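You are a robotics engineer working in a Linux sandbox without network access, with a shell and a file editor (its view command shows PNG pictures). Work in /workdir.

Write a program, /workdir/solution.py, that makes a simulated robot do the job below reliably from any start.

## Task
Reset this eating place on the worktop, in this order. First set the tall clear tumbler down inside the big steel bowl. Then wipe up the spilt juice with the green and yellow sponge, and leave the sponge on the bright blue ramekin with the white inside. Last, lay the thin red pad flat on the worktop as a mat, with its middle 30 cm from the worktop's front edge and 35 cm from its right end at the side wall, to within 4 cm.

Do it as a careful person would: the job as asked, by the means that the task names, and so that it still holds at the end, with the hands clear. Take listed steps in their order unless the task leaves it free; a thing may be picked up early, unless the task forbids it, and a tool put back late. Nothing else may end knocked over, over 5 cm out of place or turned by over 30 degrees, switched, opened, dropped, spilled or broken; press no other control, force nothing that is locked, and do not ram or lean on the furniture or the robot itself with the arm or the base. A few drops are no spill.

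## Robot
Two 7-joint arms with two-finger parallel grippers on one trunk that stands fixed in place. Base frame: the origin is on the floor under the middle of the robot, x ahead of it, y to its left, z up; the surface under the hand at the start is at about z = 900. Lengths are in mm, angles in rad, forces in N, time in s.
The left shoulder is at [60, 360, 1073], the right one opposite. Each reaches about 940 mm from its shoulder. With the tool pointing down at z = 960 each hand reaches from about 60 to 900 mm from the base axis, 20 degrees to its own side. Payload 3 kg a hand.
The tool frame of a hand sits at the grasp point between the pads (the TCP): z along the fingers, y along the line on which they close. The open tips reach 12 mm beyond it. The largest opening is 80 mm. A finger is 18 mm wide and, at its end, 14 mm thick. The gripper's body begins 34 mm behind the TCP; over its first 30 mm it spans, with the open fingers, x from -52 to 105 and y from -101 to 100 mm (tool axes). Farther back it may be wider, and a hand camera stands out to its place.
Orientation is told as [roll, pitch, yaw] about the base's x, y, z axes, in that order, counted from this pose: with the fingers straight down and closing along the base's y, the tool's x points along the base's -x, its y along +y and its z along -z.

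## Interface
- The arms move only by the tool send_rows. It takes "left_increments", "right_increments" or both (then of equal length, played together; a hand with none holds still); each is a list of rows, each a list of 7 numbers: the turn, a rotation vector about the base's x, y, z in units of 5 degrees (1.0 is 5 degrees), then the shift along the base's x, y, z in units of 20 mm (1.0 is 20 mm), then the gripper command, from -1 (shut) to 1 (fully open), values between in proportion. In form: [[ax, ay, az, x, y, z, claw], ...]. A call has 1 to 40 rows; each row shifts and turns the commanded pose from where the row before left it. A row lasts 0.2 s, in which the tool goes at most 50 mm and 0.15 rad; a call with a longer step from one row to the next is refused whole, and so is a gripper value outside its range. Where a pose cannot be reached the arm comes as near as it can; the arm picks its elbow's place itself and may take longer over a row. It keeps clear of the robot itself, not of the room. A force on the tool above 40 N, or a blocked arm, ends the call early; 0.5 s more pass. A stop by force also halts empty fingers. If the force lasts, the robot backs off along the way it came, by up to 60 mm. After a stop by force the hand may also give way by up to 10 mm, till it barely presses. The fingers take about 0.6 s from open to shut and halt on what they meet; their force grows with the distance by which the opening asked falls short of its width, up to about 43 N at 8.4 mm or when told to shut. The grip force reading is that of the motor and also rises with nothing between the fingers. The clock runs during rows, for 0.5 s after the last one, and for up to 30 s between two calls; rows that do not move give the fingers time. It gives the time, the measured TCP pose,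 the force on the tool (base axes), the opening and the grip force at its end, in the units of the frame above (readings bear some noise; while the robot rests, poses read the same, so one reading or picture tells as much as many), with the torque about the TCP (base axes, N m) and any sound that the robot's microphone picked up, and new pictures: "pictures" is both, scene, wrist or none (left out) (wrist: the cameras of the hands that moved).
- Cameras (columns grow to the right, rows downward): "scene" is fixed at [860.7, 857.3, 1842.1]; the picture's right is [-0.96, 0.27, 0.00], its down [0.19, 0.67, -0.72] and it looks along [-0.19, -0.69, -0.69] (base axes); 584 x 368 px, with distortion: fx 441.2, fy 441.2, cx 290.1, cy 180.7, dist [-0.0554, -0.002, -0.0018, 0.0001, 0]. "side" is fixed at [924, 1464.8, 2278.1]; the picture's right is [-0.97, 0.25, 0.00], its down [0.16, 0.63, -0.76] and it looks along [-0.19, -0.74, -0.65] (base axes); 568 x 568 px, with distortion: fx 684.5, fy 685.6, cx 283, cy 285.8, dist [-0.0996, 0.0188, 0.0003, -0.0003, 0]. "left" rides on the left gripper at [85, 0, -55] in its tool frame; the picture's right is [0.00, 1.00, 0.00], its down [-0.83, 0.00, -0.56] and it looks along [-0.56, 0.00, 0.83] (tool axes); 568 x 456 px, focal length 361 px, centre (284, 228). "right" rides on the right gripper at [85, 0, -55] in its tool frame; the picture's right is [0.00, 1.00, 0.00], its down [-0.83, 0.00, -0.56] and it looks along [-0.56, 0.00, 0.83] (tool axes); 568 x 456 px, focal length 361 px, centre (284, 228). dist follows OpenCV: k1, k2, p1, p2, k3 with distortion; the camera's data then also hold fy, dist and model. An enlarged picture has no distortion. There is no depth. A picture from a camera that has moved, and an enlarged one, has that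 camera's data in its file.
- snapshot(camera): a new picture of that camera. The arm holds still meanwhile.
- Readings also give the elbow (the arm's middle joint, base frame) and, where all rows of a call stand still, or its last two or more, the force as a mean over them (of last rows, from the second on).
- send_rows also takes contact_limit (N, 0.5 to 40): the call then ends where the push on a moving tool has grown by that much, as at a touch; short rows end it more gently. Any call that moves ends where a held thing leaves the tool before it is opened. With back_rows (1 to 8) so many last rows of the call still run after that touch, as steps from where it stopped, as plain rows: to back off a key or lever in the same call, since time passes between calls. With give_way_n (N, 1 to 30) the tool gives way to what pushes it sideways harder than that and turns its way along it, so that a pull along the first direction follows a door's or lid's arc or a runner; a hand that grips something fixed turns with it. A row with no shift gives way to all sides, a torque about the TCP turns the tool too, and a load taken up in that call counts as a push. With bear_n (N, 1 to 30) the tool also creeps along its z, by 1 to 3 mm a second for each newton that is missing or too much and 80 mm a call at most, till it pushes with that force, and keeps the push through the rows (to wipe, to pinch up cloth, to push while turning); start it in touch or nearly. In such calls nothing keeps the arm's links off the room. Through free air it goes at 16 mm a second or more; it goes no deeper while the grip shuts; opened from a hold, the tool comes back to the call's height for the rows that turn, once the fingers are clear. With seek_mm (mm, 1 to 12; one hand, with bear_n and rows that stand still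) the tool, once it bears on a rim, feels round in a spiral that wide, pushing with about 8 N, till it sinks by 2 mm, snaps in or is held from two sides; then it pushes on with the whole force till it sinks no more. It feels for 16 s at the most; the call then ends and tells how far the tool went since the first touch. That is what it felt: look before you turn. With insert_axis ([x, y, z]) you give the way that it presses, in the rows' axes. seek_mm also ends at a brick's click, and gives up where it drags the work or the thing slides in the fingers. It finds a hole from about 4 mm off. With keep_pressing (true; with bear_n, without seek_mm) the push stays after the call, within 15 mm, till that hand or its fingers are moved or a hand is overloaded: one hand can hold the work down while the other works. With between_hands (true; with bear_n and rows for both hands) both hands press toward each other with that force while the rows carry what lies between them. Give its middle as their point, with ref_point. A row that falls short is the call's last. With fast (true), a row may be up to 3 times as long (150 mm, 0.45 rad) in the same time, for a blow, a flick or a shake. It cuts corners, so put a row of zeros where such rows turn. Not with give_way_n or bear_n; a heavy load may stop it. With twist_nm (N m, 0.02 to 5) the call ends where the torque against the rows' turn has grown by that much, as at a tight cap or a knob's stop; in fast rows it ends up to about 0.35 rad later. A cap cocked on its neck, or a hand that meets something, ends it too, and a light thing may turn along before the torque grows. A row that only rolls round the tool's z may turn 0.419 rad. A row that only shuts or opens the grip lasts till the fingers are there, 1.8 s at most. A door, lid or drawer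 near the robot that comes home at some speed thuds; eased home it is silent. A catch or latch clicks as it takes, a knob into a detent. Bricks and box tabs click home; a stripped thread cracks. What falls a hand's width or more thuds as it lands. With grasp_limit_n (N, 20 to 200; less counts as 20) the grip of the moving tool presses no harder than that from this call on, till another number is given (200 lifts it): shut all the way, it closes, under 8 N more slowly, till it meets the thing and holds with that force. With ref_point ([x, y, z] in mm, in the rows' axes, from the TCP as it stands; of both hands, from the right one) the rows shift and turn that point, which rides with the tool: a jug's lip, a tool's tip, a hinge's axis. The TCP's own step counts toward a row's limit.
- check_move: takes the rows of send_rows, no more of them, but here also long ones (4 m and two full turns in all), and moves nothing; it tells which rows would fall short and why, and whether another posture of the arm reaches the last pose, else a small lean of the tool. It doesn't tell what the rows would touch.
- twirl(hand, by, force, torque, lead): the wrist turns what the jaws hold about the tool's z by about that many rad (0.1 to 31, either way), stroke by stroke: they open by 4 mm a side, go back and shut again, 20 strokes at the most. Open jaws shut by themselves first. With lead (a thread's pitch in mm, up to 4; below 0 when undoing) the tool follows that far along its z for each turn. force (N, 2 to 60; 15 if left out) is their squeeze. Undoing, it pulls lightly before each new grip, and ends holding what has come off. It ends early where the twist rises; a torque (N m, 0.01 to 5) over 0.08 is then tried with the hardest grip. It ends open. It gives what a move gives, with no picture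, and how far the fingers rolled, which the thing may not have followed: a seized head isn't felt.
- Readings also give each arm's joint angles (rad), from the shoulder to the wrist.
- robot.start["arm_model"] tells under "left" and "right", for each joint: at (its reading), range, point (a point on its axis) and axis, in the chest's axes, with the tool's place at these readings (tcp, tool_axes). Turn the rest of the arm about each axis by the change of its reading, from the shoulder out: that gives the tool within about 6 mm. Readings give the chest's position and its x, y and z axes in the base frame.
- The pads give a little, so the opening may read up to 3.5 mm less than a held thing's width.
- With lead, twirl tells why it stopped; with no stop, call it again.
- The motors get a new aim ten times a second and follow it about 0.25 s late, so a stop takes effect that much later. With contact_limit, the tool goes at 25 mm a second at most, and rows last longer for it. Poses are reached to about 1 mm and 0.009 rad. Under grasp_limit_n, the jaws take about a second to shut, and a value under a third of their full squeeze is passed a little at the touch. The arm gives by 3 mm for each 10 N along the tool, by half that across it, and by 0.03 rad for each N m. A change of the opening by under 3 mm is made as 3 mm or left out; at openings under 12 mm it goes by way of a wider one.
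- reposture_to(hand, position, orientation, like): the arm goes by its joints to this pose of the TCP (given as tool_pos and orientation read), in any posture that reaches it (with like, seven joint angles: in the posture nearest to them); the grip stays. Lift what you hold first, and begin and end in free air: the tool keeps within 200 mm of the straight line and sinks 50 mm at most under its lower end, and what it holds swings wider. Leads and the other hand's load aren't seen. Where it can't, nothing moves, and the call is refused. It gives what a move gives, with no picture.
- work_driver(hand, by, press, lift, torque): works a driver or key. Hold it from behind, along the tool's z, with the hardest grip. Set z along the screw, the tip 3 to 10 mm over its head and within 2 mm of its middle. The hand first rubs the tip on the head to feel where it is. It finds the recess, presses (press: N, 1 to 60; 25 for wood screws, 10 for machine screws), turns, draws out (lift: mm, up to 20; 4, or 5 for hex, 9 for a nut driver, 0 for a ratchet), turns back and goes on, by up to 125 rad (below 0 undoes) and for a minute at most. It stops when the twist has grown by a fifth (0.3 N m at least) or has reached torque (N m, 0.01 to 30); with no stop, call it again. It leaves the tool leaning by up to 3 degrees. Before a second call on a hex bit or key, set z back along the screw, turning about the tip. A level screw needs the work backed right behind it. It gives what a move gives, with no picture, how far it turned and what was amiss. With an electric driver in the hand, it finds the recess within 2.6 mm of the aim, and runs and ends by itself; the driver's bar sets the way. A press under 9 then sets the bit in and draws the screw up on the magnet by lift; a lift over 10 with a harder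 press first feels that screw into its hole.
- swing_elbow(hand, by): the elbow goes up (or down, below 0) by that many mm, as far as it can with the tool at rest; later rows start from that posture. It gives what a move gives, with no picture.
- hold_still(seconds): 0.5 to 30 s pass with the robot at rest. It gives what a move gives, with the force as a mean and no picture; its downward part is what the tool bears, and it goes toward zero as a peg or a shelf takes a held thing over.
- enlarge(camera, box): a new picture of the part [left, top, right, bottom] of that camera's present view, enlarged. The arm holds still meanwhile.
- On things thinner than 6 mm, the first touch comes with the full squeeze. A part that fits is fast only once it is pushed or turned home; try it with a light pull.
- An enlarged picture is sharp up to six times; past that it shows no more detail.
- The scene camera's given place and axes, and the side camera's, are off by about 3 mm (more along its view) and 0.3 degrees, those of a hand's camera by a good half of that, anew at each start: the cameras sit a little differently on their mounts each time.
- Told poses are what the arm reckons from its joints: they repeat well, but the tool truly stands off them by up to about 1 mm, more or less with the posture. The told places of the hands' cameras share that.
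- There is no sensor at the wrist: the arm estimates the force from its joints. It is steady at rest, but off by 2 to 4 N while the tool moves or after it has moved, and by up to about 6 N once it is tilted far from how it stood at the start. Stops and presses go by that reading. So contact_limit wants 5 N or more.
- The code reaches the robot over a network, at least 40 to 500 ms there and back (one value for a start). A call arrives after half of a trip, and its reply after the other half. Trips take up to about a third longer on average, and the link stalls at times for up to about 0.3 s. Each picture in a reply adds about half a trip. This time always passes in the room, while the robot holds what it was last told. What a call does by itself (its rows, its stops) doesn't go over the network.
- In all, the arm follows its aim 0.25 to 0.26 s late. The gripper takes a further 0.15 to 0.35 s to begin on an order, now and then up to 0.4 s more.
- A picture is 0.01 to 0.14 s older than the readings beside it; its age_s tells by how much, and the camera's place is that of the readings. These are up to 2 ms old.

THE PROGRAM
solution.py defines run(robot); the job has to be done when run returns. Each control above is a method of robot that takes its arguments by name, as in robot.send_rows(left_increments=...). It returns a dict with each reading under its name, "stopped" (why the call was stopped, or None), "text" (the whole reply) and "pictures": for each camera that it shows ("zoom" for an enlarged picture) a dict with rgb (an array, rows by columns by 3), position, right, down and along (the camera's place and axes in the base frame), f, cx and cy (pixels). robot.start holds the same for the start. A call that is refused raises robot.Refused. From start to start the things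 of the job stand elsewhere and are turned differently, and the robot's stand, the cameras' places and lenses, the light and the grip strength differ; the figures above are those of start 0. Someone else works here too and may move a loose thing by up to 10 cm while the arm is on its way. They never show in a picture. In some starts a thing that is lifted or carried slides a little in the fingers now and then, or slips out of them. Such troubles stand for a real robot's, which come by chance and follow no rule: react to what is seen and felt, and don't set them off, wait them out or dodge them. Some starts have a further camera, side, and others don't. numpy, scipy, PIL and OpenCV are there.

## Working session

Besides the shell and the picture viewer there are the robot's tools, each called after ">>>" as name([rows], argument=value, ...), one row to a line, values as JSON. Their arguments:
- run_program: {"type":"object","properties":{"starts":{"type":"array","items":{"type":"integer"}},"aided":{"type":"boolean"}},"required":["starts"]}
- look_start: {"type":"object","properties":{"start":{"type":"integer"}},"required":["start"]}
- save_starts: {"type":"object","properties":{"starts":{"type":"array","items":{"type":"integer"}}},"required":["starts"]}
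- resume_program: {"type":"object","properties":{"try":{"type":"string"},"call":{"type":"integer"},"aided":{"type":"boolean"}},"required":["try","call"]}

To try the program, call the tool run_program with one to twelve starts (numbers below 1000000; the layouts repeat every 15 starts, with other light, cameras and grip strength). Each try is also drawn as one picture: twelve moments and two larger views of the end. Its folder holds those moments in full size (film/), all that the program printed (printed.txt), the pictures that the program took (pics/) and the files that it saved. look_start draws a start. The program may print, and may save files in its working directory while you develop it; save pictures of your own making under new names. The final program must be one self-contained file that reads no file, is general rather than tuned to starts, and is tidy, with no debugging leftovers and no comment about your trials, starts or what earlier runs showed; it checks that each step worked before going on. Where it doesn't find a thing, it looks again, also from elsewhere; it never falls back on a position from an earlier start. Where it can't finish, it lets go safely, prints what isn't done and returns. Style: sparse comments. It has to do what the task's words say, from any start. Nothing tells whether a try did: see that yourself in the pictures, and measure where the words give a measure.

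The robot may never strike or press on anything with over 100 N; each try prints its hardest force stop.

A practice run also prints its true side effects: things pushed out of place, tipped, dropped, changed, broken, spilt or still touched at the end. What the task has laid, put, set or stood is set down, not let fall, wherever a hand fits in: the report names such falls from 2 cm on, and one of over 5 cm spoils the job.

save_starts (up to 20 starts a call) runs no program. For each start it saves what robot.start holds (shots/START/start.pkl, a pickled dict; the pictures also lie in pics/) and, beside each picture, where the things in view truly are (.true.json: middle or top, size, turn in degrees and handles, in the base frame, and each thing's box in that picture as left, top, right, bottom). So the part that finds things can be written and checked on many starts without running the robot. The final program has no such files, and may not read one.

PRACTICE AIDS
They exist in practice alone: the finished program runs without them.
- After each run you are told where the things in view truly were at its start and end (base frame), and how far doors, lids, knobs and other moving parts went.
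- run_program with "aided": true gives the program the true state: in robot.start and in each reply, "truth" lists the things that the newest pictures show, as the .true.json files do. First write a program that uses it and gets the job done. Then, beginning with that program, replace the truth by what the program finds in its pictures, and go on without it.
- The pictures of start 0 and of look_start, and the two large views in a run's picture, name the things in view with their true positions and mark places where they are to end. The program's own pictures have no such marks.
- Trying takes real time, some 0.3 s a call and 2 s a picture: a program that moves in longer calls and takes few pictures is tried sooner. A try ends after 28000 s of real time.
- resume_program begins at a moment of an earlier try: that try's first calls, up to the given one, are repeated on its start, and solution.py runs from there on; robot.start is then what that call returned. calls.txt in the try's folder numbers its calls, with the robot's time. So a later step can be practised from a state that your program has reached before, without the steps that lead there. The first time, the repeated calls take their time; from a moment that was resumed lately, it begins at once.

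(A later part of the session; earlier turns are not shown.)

>>> run_program(starts=[6012,6013,6014,6015,6016,6017,6018,6019,6020,6021,6022,6023])

```text
start 6012: the program ran to its end; ended at 183 s after 123 calls; force stops 0; side effects: none; picture: runs/053_start6012/film.png
truly, at the start (base frame, mm): cut glass tumbler middle [796.0, -183.0, 959.0], turned 41.0 degrees; steel mixing bowl middle [492.0, 163.0, 953.0], turned 10.0 degrees; sponge middle [497.0, -56.0, 916.0]; ramekin middle [700.0, 20.0, 923.0], turned -90.0 degrees; scouring pad middle [512.0, -352.0, 905.0], turned -26.0 degrees; right end of the worktop top [965.0, -320.0, 900.0], turned -90.0 degrees; yellow egg separator middle [720.0, 138.0, 944.0], turned -115.0 degrees; oil bottle cap middle [820.0, 285.0, 1113.0], turned -80.0 degrees; clean floral bowl middle [730.0, 160.0, 928.0], turned -90.0 degrees
truly, at the end (base frame, mm): cut glass tumbler middle [493.0, 161.0, 962.0], turned 78.0 degrees; steel mixing bowl middle [492.0, 163.0, 953.0], turned 10.0 degrees; sponge middle [701.0, 16.0, 962.0]; ramekin middle [700.0, 20.0, 923.0], turned -90.0 degrees; scouring pad middle [697.0, -193.0, 905.0], turned -27.0 degrees; right end of the worktop top [965.0, -320.0, 900.0], turned -90.0 degrees
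truly, parts that move: dial turns from 0 (shut) to 355 (open) degrees: 0 at the start, 0 to 0 on the way, 0 at the end; kitchen scale tare button slides from 0 (shut) to 2 (open) mm: -0 at the start, -0 to -0 on the way, -0 at the end
All done.

start 6013: the program ran to its end; ended at 244 s after 149 calls; force stops 0; side effects: none; picture: runs/053_start6013/film.png
truly, at the start (base frame, mm): cut glass tumbler middle [871.0, -304.0, 959.0], turned 154.0 degrees; steel mixing bowl middle [593.0, 193.0, 953.0], turned -8.0 degrees; sponge middle [590.0, -37.0, 916.0]; ramekin middle [925.0, -25.0, 923.0], turned 177.0 degrees; scouring pad middle [601.0, -296.0, 905.0], turned -3.0 degrees; right end of the worktop top [1065.0, -320.0, 900.0], turned -90.0 degrees; yellow egg separator middle [820.0, 138.0, 944.0], turned -115.0 degrees
truly, at the end (base frame, mm): cut glass tumbler middle [592.0, 193.0, 962.0], turned -164.0 degrees; steel mixing bowl middle [593.0, 193.0, 953.0], turned -8.0 degrees; sponge middle [924.0, -26.0, 962.0]; ramekin middle [925.0, -25.0, 923.0], turned 177.0 degrees; scouring pad middle [798.0, -199.0, 905.0], turned -3.0 degrees; right end of the worktop top [1065.0, -320.0, 900.0], turned -90.0 degrees
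truly, parts that move: dial turns from 0 (shut) to 355 (open) degrees: 0 at the start, 0 to 0 on the way, 0 at the end; kitchen scale tare button slides from 0 (shut) to 2 (open) mm: -0 at the start, -0 to -0 on the way, -0 at the end
All done.

start 6014: the program ran to its end; ended at 219 s after 124 calls; force stops 0; side effects: none; picture: runs/053_start6014/film.png
truly, at the start (base frame, mm): cut glass tumbler middle [959.0, -193.0, 959.0], turned -116.0 degrees; steel mixing bowl middle [598.0, 156.0, 953.0], turned 4.0 degrees; sponge middle [587.0, -32.0, 916.0]; ramekin middle [791.0, -42.0, 923.0], turned 90.0 degrees; scouring pad middle [816.0, -328.0, 905.0], turned 12.0 degrees; right end of the worktop top [1065.0, -320.0, 900.0], turned -90.0 degrees; yellow egg separator middle [820.0, 138.0, 944.0], turned -115.0 degrees
truly, at the end (base frame, mm): cut glass tumbler middle [600.0, 154.0, 962.0], turned -87.0 degrees; steel mixing bowl middle [598.0, 156.0, 953.0], turned 4.0 degrees; sponge middle [791.0, -40.0, 962.0]; ramekin middle [791.0, -42.0, 923.0], turned 90.0 degrees; scouring pad middle [804.0, -193.0, 905.0], turned 13.0 degrees; right end of the worktop top [1065.0, -320.0, 900.0], turned -90.0 degrees
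truly, parts that move: dial turns from 0 (shut) to 355 (open) degrees: 0 at the start, 0 to 0 on the way, 0 at the end; kitchen scale tare button slides from 0 (shut) to 2 (open) mm: -0 at the start, -0 to -0 on the way, -0 at the end
All done.

start 6015: the program ran to its end; ended at 208 s after 134 calls; force stops 0; side effects: none; picture: runs/053_start6015/film.png
truly, at the start (base frame, mm): cut glass tumbler middle [756.0, -277.0, 959.0], turned 153.0 degrees; steel mixing bowl middle [508.0, 276.0, 953.0], turned -77.0 degrees; sponge middle [571.0, 74.0, 916.0]; ramekin middle [700.0, 20.0, 923.0], turned -90.0 degrees; scouring pad middle [537.0, -334.0, 905.0], turned 161.0 degrees; right end of the worktop top [965.0, -320.0, 900.0], turned -90.0 degrees; oil bottle cap middle [820.0, 285.0, 1113.0], turned -80.0 degrees; yellow egg separator middle [720.0, 138.0, 944.0], turned -115.0 degrees; clean floral bowl middle [730.0, 160.0, 928.0], turned -90.0 degrees; oil bottle middle [820.0, 285.0, 1009.0], turned -80.0 degrees; salt pot middle [700.0, 285.0, 920.0], turned -90.0 degrees
truly, at the end (base frame, mm): cut glass tumbler middle [507.0, 275.0, 962.0], turned -159.0 degrees; steel mixing bowl middle [508.0, 276.0, 953.0], turned -77.0 degrees; sponge middle [700.0, 17.0, 962.0]; ramekin middle [700.0, 20.0, 923.0], turned -90.0 degrees; scouring pad middle [700.0, -194.0, 905.0], turned 160.0 degrees; right end of the worktop top [965.0, -320.0, 900.0], turned -90.0 degrees
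truly, parts that move: dial turns from 0 (shut) to 355 (open) degrees: 0 at the start, 0 to 0 on the way, 0 at the end; kitchen scale tare button slides from 0 (shut) to 2 (open) mm: -0 at the start, -0 to -0 on the way, -0 at the end
All done.

start 6016: the program ran to its end; ended at 193 s after 123 calls; force stops 0; side effects: none; picture: runs/053_start6016/film.png
truly, at the start (base frame, mm): cut glass tumbler middle [729.0, -216.0, 959.0], turned -50.0 degrees; steel mixing bowl middle [530.0, 170.0, 953.0], turned -90.0 degrees; sponge middle [577.0, -6.0, 916.0]; ramekin middle [700.0, 20.0, 923.0], turned -90.0 degrees; scouring pad middle [460.0, -332.0, 905.0], turned 54.0 degrees; right end of the worktop top [965.0, -320.0, 900.0], turned -90.0 degrees; oil bottle cap middle [820.0, 285.0, 1113.0], turned -80.0 degrees; yellow egg separator middle [720.0, 138.0, 944.0], turned -115.0 degrees; oil bottle middle [820.0, 285.0, 1009.0], turned -80.0 degrees; clean floral bowl middle [730.0, 160.0, 928.0], turned -90.0 degrees; salt pot middle [700.0, 285.0, 920.0], turned -90.0 degrees; lemon juice jug middle [715.0, 395.0, 940.0], turned 110.0 degrees; kitchen scale tare button middle [884.0, 135.0, 919.0], slid to -0.0 (shut 0.0, open 2.0)
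truly, at the end (base frame, mm): cut glass tumbler middle [532.0, 171.0, 962.0], turned -8.0 degrees; steel mixing bowl middle [530.0, 170.0, 953.0], turned -90.0 degrees; sponge middle [701.0, 14.0, 962.0]; ramekin middle [700.0, 20.0, 923.0], turned -90.0 degrees; scouring pad middle [699.0, -194.0, 905.0], turned 54.0 degrees; right end of the worktop top [965.0, -320.0, 900.0], turned -90.0 degrees
truly, parts that move: kitchen scale tare button slides from 0 (shut) to 2 (open) mm: -0 at the start, -0 to -0 on the way, -0 at the end; dial turns from 0 (shut) to 355 (open) degrees: 0 at the start, 0 to 0 on the way, 0 at the end
All done.

start 6017: the program ran to its end; ended at 188 s after 120 calls; force stops 0; side effects: none; picture: runs/053_start6017/film.png
truly, at the start (base frame, mm): cut glass tumbler middle [898.0, -296.0, 959.0], turned -146.0 degrees; steel mixing bowl middle [541.0, 168.0, 953.0], turned 94.0 degrees; sponge middle [534.0, -37.0, 916.0]; ramekin middle [750.0, 20.0, 923.0], turned -90.0 degrees; scouring pad middle [714.0, -360.0, 905.0], turned -113.0 degrees; right end of the worktop top [1015.0, -320.0, 900.0], turned -90.0 degrees; oil bottle cap middle [870.0, 285.0, 1113.0], turned -80.0 degrees; yellow egg separator middle [770.0, 138.0, 944.0], turned -115.0 degrees; clean floral bowl middle [780.0, 160.0, 928.0], turned -90.0 degrees; salt pot middle [750.0, 285.0, 920.0], turned -90.0 degrees
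truly, at the end (base frame, mm): cut glass tumbler middle [539.0, 164.0, 962.0], turned -103.0 degrees; steel mixing bowl middle [541.0, 168.0, 953.0], turned 94.0 degrees; sponge middle [751.0, 15.0, 962.0]; ramekin middle [750.0, 20.0, 923.0], turned -90.0 degrees; scouring pad middle [750.0, -195.0, 905.0], turned -113.0 degrees; right end of the worktop top [1015.0, -320.0, 900.0], turned -90.0 degrees
truly, parts that move: dial turns from 0 (shut) to 355 (open) degrees: 0 at the start, 0 to 0 on the way, 0 at the end; kitchen scale tare button slides from 0 (shut) to 2 (open) mm: -0 at the start, -0 to -0 on the way, -0 at the end
All done.

start 6018: the program ran to its end; ended at 191 s after 125 calls; force stops 0; side effects: none; picture: runs/053_start6018/film.png
truly, at the start (base frame, mm): cut glass tumbler middle [764.0, -226.0, 959.0], turned -38.0 degrees; steel mixing bowl middle [504.0, 157.0, 953.0], turned -179.0 degrees; sponge middle [461.0, -49.0, 916.0]; ramekin middle [733.0, -39.0, 923.0], turned -170.0 degrees; scouring pad middle [606.0, -412.0, 905.0], turned -128.0 degrees; right end of the worktop top [965.0, -320.0, 900.0], turned -90.0 degrees; oil bottle cap middle [820.0, 285.0, 1113.0], turned -80.0 degrees; yellow egg separator middle [720.0, 138.0, 944.0], turned -115.0 degrees; clean floral bowl middle [730.0, 160.0, 928.0], turned -90.0 degrees; salt pot middle [700.0, 285.0, 920.0], turned -90.0 degrees; oil bottle middle [820.0, 285.0, 1009.0], turned -80.0 degrees; lemon juice jug middle [715.0, 395.0, 940.0], turned 110.0 degrees
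truly, at the end (base frame, mm): cut glass tumbler middle [505.0, 157.0, 962.0], turned 0.0 degrees; steel mixing bowl middle [504.0, 157.0, 953.0], turned -179.0 degrees; sponge middle [733.0, -34.0, 962.0]; ramekin middle [733.0, -39.0, 923.0], turned -170.0 degrees; scouring pad middle [692.0, -195.0, 905.0], turned -128.0 degrees; right end of the worktop top [965.0, -320.0, 900.0], turned -90.0 degrees
truly, parts that move: dial turns from 0 (shut) to 355 (open) degrees: 0 at the start, 0 to 0 on the way, 0 at the end; kitchen scale tare button slides from 0 (shut) to 2 (open) mm: -0 at the start, -0 to -0 on the way, -0 at the end
All done.

start 6019: the program ran to its end; ended at 202 s after 124 calls; force stops 0; side effects: none; picture: runs/053_start6019/film.png
truly, at the start (base frame, mm): cut glass tumbler middle [881.0, -288.0, 959.0], turned 40.0 degrees; steel mixing bowl middle [580.0, 170.0, 953.0], turned -90.0 degrees; sponge middle [548.0, -54.0, 916.0]; ramekin middle [750.0, 20.0, 923.0], turned -90.0 degrees; scouring pad middle [548.0, -359.0, 905.0], turned 143.0 degrees; right end of the worktop top [1015.0, -320.0, 900.0], turned -90.0 degrees; oil bottle cap middle [870.0, 285.0, 1113.0], turned -80.0 degrees; yellow egg separator middle [770.0, 138.0, 944.0], turned -115.0 degrees; salt pot middle [750.0, 285.0, 920.0], turned -90.0 degrees; clean floral bowl middle [780.0, 160.0, 928.0], turned -90.0 degrees; oil bottle middle [870.0, 285.0, 1009.0], turned -80.0 degrees; lemon juice jug middle [765.0, 395.0, 940.0], turned 110.0 degrees
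truly, at the end (base frame, mm): cut glass tumbler middle [577.0, 168.0, 962.0], turned 81.0 degrees; steel mixing bowl middle [580.0, 170.0, 953.0], turned -90.0 degrees; sponge middle [751.0, 9.0, 962.0]; ramekin middle [750.0, 20.0, 923.0], turned -90.0 degrees; scouring pad middle [750.0, -195.0, 905.0], turned 143.0 degrees; right end of the worktop top [1015.0, -320.0, 900.0], turned -90.0 degrees
truly, parts that move: dial turns from 0 (shut) to 355 (open) degrees: 0 at the start, 0 to 0 on the way, 0 at the end; kitchen scale tare button slides from 0 (shut) to 2 (open) mm: -0 at the start, -0 to -0 on the way, -0 at the end
All done.

start 6020: the program ran to its end; ended at 237 s after 123 calls; force stops 0; side effects: none; picture: runs/053_start6020/film.png
truly, at the start (base frame, mm): cut glass tumbler middle [733.0, -303.0, 959.0], turned -119.0 degrees; steel mixing bowl middle [530.0, 120.0, 953.0], turned -90.0 degrees; sponge middle [588.0, -81.0, 916.0]; ramekin middle [717.0, -77.0, 923.0], turned 18.0 degrees; scouring pad middle [507.0, -387.0, 905.0], turned -12.0 degrees; right end of the worktop top [965.0, -370.0, 900.0], turned -90.0 degrees; oil bottle cap middle [820.0, 235.0, 1113.0], turned -80.0 degrees; yellow egg separator middle [720.0, 88.0, 944.0], turned -115.0 degrees
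truly, at the end (base frame, mm): cut glass tumbler middle [526.0, 122.0, 962.0], turned -79.0 degrees; steel mixing bowl middle [530.0, 120.0, 953.0], turned -90.0 degrees; sponge middle [721.0, -76.0, 962.0]; ramekin middle [717.0, -77.0, 923.0], turned 18.0 degrees; scouring pad middle [696.0, -248.0, 905.0], turned -12.0 degrees; right end of the worktop top [965.0, -370.0, 900.0], turned -90.0 degrees
truly, parts that move: dial turns from 0 (shut) to 355 (open) degrees: 0 at the start, 0 to 0 on the way, 0 at the end; kitchen scale tare button slides from 0 (shut) to 2 (open) mm: -0 at the start, -0 to -0 on the way, -0 at the end
All done.

start 6021: the program ran to its end; ended at 182 s after 124 calls; force stops 0; side effects: none; picture: runs/053_start6021/film.png
truly, at the start (base frame, mm): cut glass tumbler middle [705.0, -389.0, 959.0], turned -168.0 degrees; steel mixing bowl middle [530.0, 120.0, 953.0], turned -90.0 degrees; sponge middle [603.0, -92.0, 916.0]; ramekin middle [766.0, -111.0, 923.0], turned -170.0 degrees; scouring pad middle [536.0, -400.0, 905.0], turned -2.0 degrees; right end of the worktop top [965.0, -370.0, 900.0], turned -90.0 degrees; oil bottle cap middle [820.0, 235.0, 1113.0], turned -80.0 degrees; yellow egg separator middle [720.0, 88.0, 944.0], turned -115.0 degrees; clean floral bowl middle [730.0, 110.0, 928.0], turned -90.0 degrees; salt pot middle [700.0, 235.0, 920.0], turned -90.0 degrees; oil bottle middle [820.0, 235.0, 1009.0], turned -80.0 degrees
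truly, at the end (base frame, mm): cut glass tumbler middle [525.0, 117.0, 962.0], turned -120.0 degrees; steel mixing bowl middle [530.0, 120.0, 953.0], turned -90.0 degrees; sponge middle [767.0, -110.0, 962.0]; ramekin middle [766.0, -111.0, 923.0], turned -170.0 degrees; scouring pad middle [703.0, -249.0, 905.0], turned -1.0 degrees; right end of the worktop top [965.0, -370.0, 900.0], turned -90.0 degrees
truly, parts that move: dial turns from 0 (shut) to 355 (open) degrees: 0 at the start, 0 to 0 on the way, 0 at the end; kitchen scale tare button slides from 0 (shut) to 2 (open) mm: -0 at the start, -0 to -0 on the way, -0 at the end
All done.

start 6022: the program ran to its end; ended at 276 s after 146 calls; force stops 0; side effects: none; picture: runs/053_start6022/film.png
truly, at the start (base frame, mm): cut glass tumbler middle [826.0, -238.0, 959.0], turned 76.0 degrees; steel mixing bowl middle [580.0, 170.0, 953.0], turned -90.0 degrees; sponge middle [541.0, -8.0, 916.0]; ramekin middle [849.0, -34.0, 923.0], turned -88.0 degrees; scouring pad middle [520.0, -264.0, 905.0], turned 66.0 degrees; right end of the worktop top [1015.0, -320.0, 900.0], turned -90.0 degrees; yellow egg separator middle [770.0, 138.0, 944.0], turned -115.0 degrees; oil bottle cap middle [870.0, 285.0, 1113.0], turned -80.0 degrees; clean floral bowl middle [780.0, 160.0, 928.0], turned -90.0 degrees; salt pot middle [750.0, 285.0, 920.0], turned -90.0 degrees
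truly, at the end (base frame, mm): cut glass tumbler middle [580.0, 168.0, 962.0], turned 113.0 degrees; steel mixing bowl middle [580.0, 170.0, 953.0], turned -90.0 degrees; sponge middle [849.0, -33.0, 962.0]; ramekin middle [849.0, -34.0, 923.0], turned -88.0 degrees; scouring pad middle [741.0, -194.0, 905.0], turned 66.0 degrees; right end of the worktop top [1015.0, -320.0, 900.0], turned -90.0 degrees
truly, parts that move: dial turns from 0 (shut) to 355 (open) degrees: 0 at the start, 0 to 0 on the way, 0 at the end; kitchen scale tare button slides from 0 (shut) to 2 (open) mm: -0 at the start, -0 to -0 on the way, -0 at the end
All done.

start 6023: the program ran to its end; ended at 259 s after 139 calls; force stops 0; side effects: none; picture: runs/053_start6023/film.png
truly, at the start (base frame, mm): cut glass tumbler middle [811.0, -203.0, 959.0], turned -128.0 degrees; steel mixing bowl middle [530.0, 170.0, 953.0], turned -90.0 degrees; sponge middle [535.0, 6.0, 916.0]; ramekin middle [700.0, 20.0, 923.0], turned -90.0 degrees; scouring pad middle [484.0, -248.0, 905.0], turned 3.0 degrees; right end of the worktop top [965.0, -320.0, 900.0], turned -90.0 degrees; oil bottle cap middle [820.0, 285.0, 1113.0], turned -80.0 degrees; yellow egg separator middle [720.0, 138.0, 944.0], turned -115.0 degrees
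truly, at the end (base frame, mm): cut glass tumbler middle [529.0, 168.0, 962.0], turned -92.0 degrees; steel mixing bowl middle [530.0, 170.0, 953.0], turned -90.0 degrees; sponge middle [701.0, 15.0, 962.0]; ramekin middle [700.0, 20.0, 923.0], turned -90.0 degrees; scouring pad middle [693.0, -197.0, 905.0], turned 3.0 degrees; right end of the worktop top [965.0, -320.0, 900.0], turned -90.0 degrees
truly, parts that move: dial turns from 0 (shut) to 355 (open) degrees: 0 at the start, 0 to 0 on the way, 0 at the end; kitchen scale tare button slides from 0 (shut) to 2 (open) mm: -0 at the start, -0 to -0 on the way, -0 at the end
All done.
```

>>> run_program(starts=[6024,6025,6026,6027,6028,6029,6030,6031,6032,6033,6034,6035])

```text
start 6024: the program ran to its end; ended at 193 s after 128 calls; force stops 0; side effects: none; picture: runs/054_start6024/film.png
truly, at the start (base frame, mm): cut glass tumbler middle [803.0, -354.0, 959.0], turned 80.0 degrees; steel mixing bowl middle [503.0, 247.0, 953.0], turned 164.0 degrees; sponge middle [455.0, -89.0, 916.0]; ramekin middle [700.0, -30.0, 923.0], turned -90.0 degrees; scouring pad middle [467.0, -474.0, 905.0], turned -49.0 degrees; right end of the worktop top [965.0, -370.0, 900.0], turned -90.0 degrees; oil bottle cap middle [820.0, 235.0, 1113.0], turned -80.0 degrees; yellow egg separator middle [720.0, 88.0, 944.0], turned -115.0 degrees
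truly, at the end (base frame, mm): cut glass tumbler middle [500.0, 245.0, 962.0], turned 134.0 degrees; steel mixing bowl middle [503.0, 247.0, 953.0], turned 164.0 degrees; sponge middle [699.0, -35.0, 962.0]; ramekin middle [700.0, -30.0, 923.0], turned -90.0 degrees; scouring pad middle [699.0, -248.0, 905.0], turned -48.0 degrees; right end of the worktop top [965.0, -370.0, 900.0], turned -90.0 degrees
truly, parts that move: dial turns from 0 (shut) to 355 (open) degrees: 0 at the start, 0 to 0 on the way, 0 at the end; kitchen scale tare button slides from 0 (shut) to 2 (open) mm: -0 at the start, -0 to -0 on the way, -0 at the end
wipe up the juice: stopped in row 1 (right hand): the held thing left the tool; the commanded pose is now the measured one
All done.

start 6025: the program ran to its end; ended at 203 s after 125 calls; force stops 0; side effects: none; picture: runs/054_start6025/film.png
truly, at the start (base frame, mm): cut glass tumbler middle [778.0, -183.0, 959.0], turned -123.0 degrees; steel mixing bowl middle [562.0, 175.0, 953.0], turned -90.0 degrees; sponge middle [571.0, -15.0, 916.0]; ramekin middle [750.0, 20.0, 923.0], turned -90.0 degrees; scouring pad middle [555.0, -437.0, 905.0], turned -32.0 degrees; right end of the worktop top [1015.0, -320.0, 900.0], turned -90.0 degrees; oil bottle cap middle [870.0, 285.0, 1113.0], turned -80.0 degrees; yellow egg separator middle [770.0, 138.0, 944.0], turned -115.0 degrees; clean floral bowl middle [780.0, 160.0, 928.0], turned -90.0 degrees; salt pot middle [750.0, 285.0, 920.0], turned -90.0 degrees; oil bottle middle [870.0, 285.0, 1009.0], turned -80.0 degrees; lemon juice jug middle [765.0, 395.0, 940.0], turned 110.0 degrees
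truly, at the end (base frame, mm): cut glass tumbler middle [557.0, 174.0, 962.0], turned -89.0 degrees; steel mixing bowl middle [562.0, 175.0, 953.0], turned -90.0 degrees; sponge middle [749.0, 15.0, 962.0]; ramekin middle [750.0, 20.0, 923.0], turned -90.0 degrees; scouring pad middle [746.0, -196.0, 905.0], turned -31.0 degrees; right end of the worktop top [1015.0, -320.0, 900.0], turned -90.0 degrees
truly, parts that move: dial turns from 0 (shut) to 355 (open) degrees: 0 at the start, 0 to 0 on the way, 0 at the end; kitchen scale tare button slides from 0 (shut) to 2 (open) mm: -0 at the start, -0 to -0 on the way, -0 at the end
All done.

start 6026: the program ran to its end; ended at 201 s after 125 calls; force stops 0; side effects: none; picture: runs/054_start6026/film.png
truly, at the start (base frame, mm): cut glass tumbler middle [889.0, -309.0, 959.0], turned -7.0 degrees; steel mixing bowl middle [615.0, 205.0, 953.0], turned 83.0 degrees; sponge middle [553.0, -23.0, 916.0]; ramekin middle [801.0, -28.0, 923.0], turned -127.0 degrees; scouring pad middle [641.0, -410.0, 905.0], turned -43.0 degrees; right end of the worktop top [1065.0, -320.0, 900.0], turned -90.0 degrees; yellow egg separator middle [820.0, 138.0, 944.0], turned -115.0 degrees; oil bottle cap middle [920.0, 285.0, 1113.0], turned -80.0 degrees; clean floral bowl middle [830.0, 160.0, 928.0], turned -90.0 degrees; salt pot middle [800.0, 285.0, 920.0], turned -90.0 degrees; oil bottle middle [920.0, 285.0, 1009.0], turned -80.0 degrees; lemon juice jug middle [815.0, 395.0, 940.0], turned 110.0 degrees
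truly, at the end (base frame, mm): cut glass tumbler middle [612.0, 206.0, 962.0], turned 38.0 degrees; steel mixing bowl middle [615.0, 205.0, 953.0], turned 83.0 degrees; sponge middle [801.0, -28.0, 962.0]; ramekin middle [801.0, -28.0, 923.0], turned -127.0 degrees; scouring pad middle [800.0, -201.0, 905.0], turned -43.0 degrees; right end of the worktop top [1065.0, -320.0, 900.0], turned -90.0 degrees
truly, parts that move: dial turns from 0 (shut) to 355 (open) degrees: 0 at the start, 0 to 0 on the way, 0 at the end; kitchen scale tare button slides from 0 (shut) to 2 (open) mm: -0 at the start, -0 to -0 on the way, -0 at the end
All done.

start 6027: the program ran to its end; ended at 239 s after 139 calls; force stops 0; side effects: none; picture: runs/054_start6027/film.png
truly, at the start (base frame, mm): cut glass tumbler middle [796.0, -183.0, 959.0], turned 41.0 degrees; steel mixing bowl middle [492.0, 163.0, 953.0], turned 10.0 degrees; sponge middle [497.0, -56.0, 916.0]; ramekin middle [700.0, 20.0, 923.0], turned -90.0 degrees; scouring pad middle [512.0, -352.0, 905.0], turned -26.0 degrees; right end of the worktop top [965.0, -320.0, 900.0], turned -90.0 degrees; oil bottle cap middle [820.0, 285.0, 1113.0], turned -80.0 degrees; yellow egg separator middle [720.0, 138.0, 944.0], turned -115.0 degrees; clean floral bowl middle [730.0, 160.0, 928.0], turned -90.0 degrees; salt pot middle [700.0, 285.0, 920.0], turned -90.0 degrees; oil bottle middle [820.0, 285.0, 1009.0], turned -80.0 degrees; lemon juice jug middle [715.0, 395.0, 940.0], turned 110.0 degrees
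truly, at the end (base frame, mm): cut glass tumbler middle [488.0, 162.0, 962.0], turned 78.0 degrees; steel mixing bowl middle [492.0, 163.0, 953.0], turned 10.0 degrees; sponge middle [705.0, 17.0, 962.0]; ramekin middle [700.0, 20.0, 923.0], turned -90.0 degrees; scouring pad middle [692.0, -198.0, 905.0], turned -26.0 degrees; right end of the worktop top [965.0, -320.0, 900.0], turned -90.0 degrees
truly, parts that move: dial turns from 0 (shut) to 355 (open) degrees: 0 at the start, 0 to 0 on the way, 0 at the end; kitchen scale tare button slides from 0 (shut) to 2 (open) mm: -0 at the start, -0 to -0 on the way, -0 at the end
leave the sponge on the ramekin: the ramekin has been moved
All done.

start 6028: the program ran to its end; ended at 219 s after 147 calls; force stops 0; side effects: none; picture: runs/054_start6028/film.png
truly, at the start (base frame, mm): cut glass tumbler middle [871.0, -304.0, 959.0], turned 154.0 degrees; steel mixing bowl middle [593.0, 193.0, 953.0], turned -8.0 degrees; sponge middle [590.0, -37.0, 916.0]; ramekin middle [925.0, -25.0, 923.0], turned 177.0 degrees; scouring pad middle [601.0, -296.0, 905.0], turned -3.0 degrees; right end of the worktop top [1065.0, -320.0, 900.0], turned -90.0 degrees
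truly, at the end (base frame, mm): cut glass tumbler middle [592.0, 191.0, 962.0], turned -164.0 degrees; steel mixing bowl middle [593.0, 193.0, 953.0], turned -8.0 degrees; sponge middle [927.0, -24.0, 962.0]; ramekin middle [925.0, -25.0, 923.0], turned 177.0 degrees; scouring pad middle [795.0, -200.0, 905.0], turned -3.0 degrees; right end of the worktop top [1065.0, -320.0, 900.0], turned -90.0 degrees
truly, parts that move: dial turns from 0 (shut) to 355 (open) degrees: 0 at the start, 0 to 0 on the way, 0 at the end; kitchen scale tare button slides from 0 (shut) to 2 (open) mm: -0 at the start, -0 to -0 on the way, -0 at the end
All done.

start 6029: the program ran to its end; ended at 215 s after 121 calls; force stops 0; side effects: none; picture: runs/054_start6029/film.png
truly, at the start (base frame, mm): cut glass tumbler middle [959.0, -193.0, 959.0], turned -116.0 degrees; steel mixing bowl middle [598.0, 156.0, 953.0], turned 4.0 degrees; sponge middle [587.0, -32.0, 916.0]; ramekin middle [791.0, -42.0, 923.0], turned 90.0 degrees; scouring pad middle [816.0, -328.0, 905.0], turned 12.0 degrees; right end of the worktop top [1065.0, -320.0, 900.0], turned -90.0 degrees; oil bottle cap middle [920.0, 285.0, 1113.0], turned -80.0 degrees; yellow egg separator middle [820.0, 138.0, 944.0], turned -115.0 degrees; clean floral bowl middle [830.0, 160.0, 928.0], turned -90.0 degrees; salt pot middle [800.0, 285.0, 920.0], turned -90.0 degrees; oil bottle middle [920.0, 285.0, 1009.0], turned -80.0 degrees; lemon juice jug middle [815.0, 395.0, 940.0], turned 110.0 degrees
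truly, at the end (base frame, mm): cut glass tumbler middle [596.0, 155.0, 962.0], turned -83.0 degrees; steel mixing bowl middle [598.0, 156.0, 953.0], turned 4.0 degrees; sponge middle [793.0, -43.0, 962.0]; ramekin middle [791.0, -42.0, 923.0], turned 90.0 degrees; scouring pad middle [802.0, -201.0, 905.0], turned 12.0 degrees; right end of the worktop top [1065.0, -320.0, 900.0], turned -90.0 degrees
truly, parts that move: dial turns from 0 (shut) to 355 (open) degrees: 0 at the start, 0 to 0 on the way, 0 at the end; kitchen scale tare button slides from 0 (shut) to 2 (open) mm: -0 at the start, -0 to -0 on the way, -0 at the end
All done.

start 6030: the program ran to its end; ended at 222 s after 133 calls; force stops 0; side effects: none; picture: runs/054_start6030/film.png
truly, at the start (base frame, mm): cut glass tumbler middle [756.0, -277.0, 959.0], turned 153.0 degrees; steel mixing bowl middle [508.0, 276.0, 953.0], turned -77.0 degrees; sponge middle [571.0, 74.0, 916.0]; ramekin middle [700.0, 20.0, 923.0], turned -90.0 degrees; scouring pad middle [537.0, -334.0, 905.0], turned 161.0 degrees; right end of the worktop top [965.0, -320.0, 900.0], turned -90.0 degrees; oil bottle cap middle [820.0, 285.0, 1113.0], turned -80.0 degrees; yellow egg separator middle [720.0, 138.0, 944.0], turned -115.0 degrees; clean floral bowl middle [730.0, 160.0, 928.0], turned -90.0 degrees; oil bottle middle [820.0, 285.0, 1009.0], turned -80.0 degrees; salt pot middle [700.0, 285.0, 920.0], turned -90.0 degrees
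truly, at the end (base frame, mm): cut glass tumbler middle [510.0, 273.0, 962.0], turned -153.0 degrees; steel mixing bowl middle [508.0, 276.0, 953.0], turned -77.0 degrees; sponge middle [703.0, 15.0, 962.0]; ramekin middle [700.0, 20.0, 923.0], turned -90.0 degrees; scouring pad middle [694.0, -192.0, 905.0], turned 162.0 degrees; right end of the worktop top [965.0, -320.0, 900.0], turned -90.0 degrees
truly, parts that move: dial turns from 0 (shut) to 355 (open) degrees: 0 at the start, 0 to 0 on the way, 0 at the end; kitchen scale tare button slides from 0 (shut) to 2 (open) mm: -0 at the start, -0 to -0 on the way, -0 at the end
All done.

start 6031: the program ran to its end; ended at 227 s after 122 calls; force stops 0; side effects: none; picture: runs/054_start6031/film.png
truly, at the start (base frame, mm): cut glass tumbler middle [729.0, -216.0, 959.0], turned -50.0 degrees; steel mixing bowl middle [530.0, 170.0, 953.0], turned -90.0 degrees; sponge middle [577.0, -6.0, 916.0]; ramekin middle [700.0, 20.0, 923.0], turned -90.0 degrees; scouring pad middle [460.0, -332.0, 905.0], turned 54.0 degrees; right end of the worktop top [965.0, -320.0, 900.0], turned -90.0 degrees; oil bottle cap middle [820.0, 285.0, 1113.0], turned -80.0 degrees; yellow egg separator middle [720.0, 138.0, 944.0], turned -115.0 degrees; clean floral bowl middle [730.0, 160.0, 928.0], turned -90.0 degrees; oil bottle middle [820.0, 285.0, 1009.0], turned -80.0 degrees; salt pot middle [700.0, 285.0, 920.0], turned -90.0 degrees; lemon juice jug middle [715.0, 395.0, 940.0], turned 110.0 degrees; kitchen scale tare button middle [884.0, 135.0, 919.0], slid to -0.0 (shut 0.0, open 2.0)
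truly, at the end (base frame, mm): cut glass tumbler middle [528.0, 166.0, 962.0], turned -14.0 degrees; steel mixing bowl middle [530.0, 170.0, 953.0], turned -90.0 degrees; sponge middle [700.0, 15.0, 962.0]; ramekin middle [700.0, 20.0, 923.0], turned -90.0 degrees; scouring pad middle [697.0, -199.0, 905.0], turned 54.0 degrees; right end of the worktop top [965.0, -320.0, 900.0], turned -90.0 degrees
truly, parts that move: kitchen scale tare button slides from 0 (shut) to 2 (open) mm: -0 at the start, -0 to -0 on the way, -0 at the end; dial turns from 0 (shut) to 355 (open) degrees: 0 at the start, 0 to 0 on the way, 0 at the end
All done.

start 6032: the program ran to its end; ended at 184 s after 121 calls; force stops 0; side effects: none; picture: runs/054_start6032/film.png
truly, at the start (base frame, mm): cut glass tumbler middle [898.0, -296.0, 959.0], turned -146.0 degrees; steel mixing bowl middle [541.0, 168.0, 953.0], turned 94.0 degrees; sponge middle [534.0, -37.0, 916.0]; ramekin middle [750.0, 20.0, 923.0], turned -90.0 degrees; scouring pad middle [714.0, -360.0, 905.0], turned -113.0 degrees; right end of the worktop top [1015.0, -320.0, 900.0], turned -90.0 degrees
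truly, at the end (base frame, mm): cut glass tumbler middle [540.0, 163.0, 962.0], turned -103.0 degrees; steel mixing bowl middle [541.0, 168.0, 953.0], turned 94.0 degrees; sponge middle [751.0, 18.0, 962.0]; ramekin middle [750.0, 20.0, 923.0], turned -90.0 degrees; scouring pad middle [753.0, -199.0, 905.0], turned -114.0 degrees; right end of the worktop top [1015.0, -320.0, 900.0], turned -90.0 degrees
truly, parts that move: dial turns from 0 (shut) to 355 (open) degrees: 0 at the start, 0 to 0 on the way, 0 at the end; kitchen scale tare button slides from 0 (shut) to 2 (open) mm: -0 at the start, -0 to -0 on the way, -0 at the end
All done.

start 6033: the program ran to its end; ended at 188 s after 126 calls; force stops 0; side effects: none; picture: runs/054_start6033/film.png
truly, at the start (base frame, mm): cut glass tumbler middle [764.0, -226.0, 959.0], turned -38.0 degrees; steel mixing bowl middle [504.0, 157.0, 953.0], turned -179.0 degrees; sponge middle [461.0, -49.0, 916.0]; ramekin middle [733.0, -39.0, 923.0], turned -170.0 degrees; scouring pad middle [606.0, -412.0, 905.0], turned -128.0 degrees; right end of the worktop top [965.0, -320.0, 900.0], turned -90.0 degrees; yellow egg separator middle [720.0, 138.0, 944.0], turned -115.0 degrees; oil bottle cap middle [820.0, 285.0, 1113.0], turned -80.0 degrees; clean floral bowl middle [730.0, 160.0, 928.0], turned -90.0 degrees; salt pot middle [700.0, 285.0, 920.0], turned -90.0 degrees
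truly, at the end (base frame, mm): cut glass tumbler middle [501.0, 152.0, 962.0], turned 0.0 degrees; steel mixing bowl middle [504.0, 157.0, 953.0], turned -179.0 degrees; sponge middle [734.0, -38.0, 962.0]; ramekin middle [733.0, -39.0, 923.0], turned -170.0 degrees; scouring pad middle [695.0, -196.0, 905.0], turned -129.0 degrees; right end of the worktop top [965.0, -320.0, 900.0], turned -90.0 degrees
truly, parts that move: dial turns from 0 (shut) to 355 (open) degrees: 0 at the start, 0 to 0 on the way, 0 at the end; kitchen scale tare button slides from 0 (shut) to 2 (open) mm: -0 at the start, -0 to -0 on the way, -0 at the end
All done.

start 6034: the program ran to its end; ended at 238 s after 132 calls; force stops 0; side effects: none; picture: runs/054_start6034/film.png
truly, at the start (base frame, mm): cut glass tumbler middle [881.0, -288.0, 959.0], turned 40.0 degrees; steel mixing bowl middle [580.0, 170.0, 953.0], turned -90.0 degrees; sponge middle [548.0, -54.0, 916.0]; ramekin middle [750.0, 20.0, 923.0], turned -90.0 degrees; scouring pad middle [548.0, -359.0, 905.0], turned 143.0 degrees; right end of the worktop top [1015.0, -320.0, 900.0], turned -90.0 degrees; yellow egg separator middle [770.0, 138.0, 944.0], turned -115.0 degrees; oil bottle cap middle [870.0, 285.0, 1113.0], turned -80.0 degrees; clean floral bowl middle [780.0, 160.0, 928.0], turned -90.0 degrees
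truly, at the end (base frame, mm): cut glass tumbler middle [580.0, 168.0, 962.0], turned 77.0 degrees; steel mixing bowl middle [580.0, 170.0, 953.0], turned -90.0 degrees; sponge middle [750.0, 13.0, 962.0]; ramekin middle [750.0, 20.0, 923.0], turned -90.0 degrees; scouring pad middle [748.0, -198.0, 905.0], turned 143.0 degrees; right end of the worktop top [1015.0, -320.0, 900.0], turned -90.0 degrees
truly, parts that move: dial turns from 0 (shut) to 355 (open) degrees: 0 at the start, 0 to 0 on the way, 0 at the end; kitchen scale tare button slides from 0 (shut) to 2 (open) mm: -0 at the start, -0 to -0 on the way, -0 at the end
All done.

start 6035: the program ran to its end; ended at 226 s after 125 calls; force stops 0; side effects: none; picture: runs/054_start6035/film.png
truly, at the start (base frame, mm): cut glass tumbler middle [733.0, -303.0, 959.0], turned -119.0 degrees; steel mixing bowl middle [530.0, 120.0, 953.0], turned -90.0 degrees; sponge middle [588.0, -81.0, 916.0]; ramekin middle [717.0, -77.0, 923.0], turned 18.0 degrees; scouring pad middle [507.0, -387.0, 905.0], turned -12.0 degrees; right end of the worktop top [965.0, -370.0, 900.0], turned -90.0 degrees; oil bottle cap middle [820.0, 235.0, 1113.0], turned -80.0 degrees; yellow egg separator middle [720.0, 88.0, 944.0], turned -115.0 degrees
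truly, at the end (base frame, mm): cut glass tumbler middle [530.0, 121.0, 962.0], turned -78.0 degrees; steel mixing bowl middle [530.0, 120.0, 953.0], turned -90.0 degrees; sponge middle [717.0, -77.0, 962.0]; ramekin middle [717.0, -77.0, 923.0], turned 18.0 degrees; scouring pad middle [697.0, -248.0, 905.0], turned -13.0 degrees; right end of the worktop top [965.0, -370.0, 900.0], turned -90.0 degrees
truly, parts that move: dial turns from 0 (shut) to 355 (open) degrees: 0 at the start, 0 to 0 on the way, 0 at the end; kitchen scale tare button slides from 0 (shut) to 2 (open) mm: -0 at the start, -0 to -0 on the way, -0 at the end
The tumbler was let go over the bowl, but is not seen to stand in it.
All done.
```

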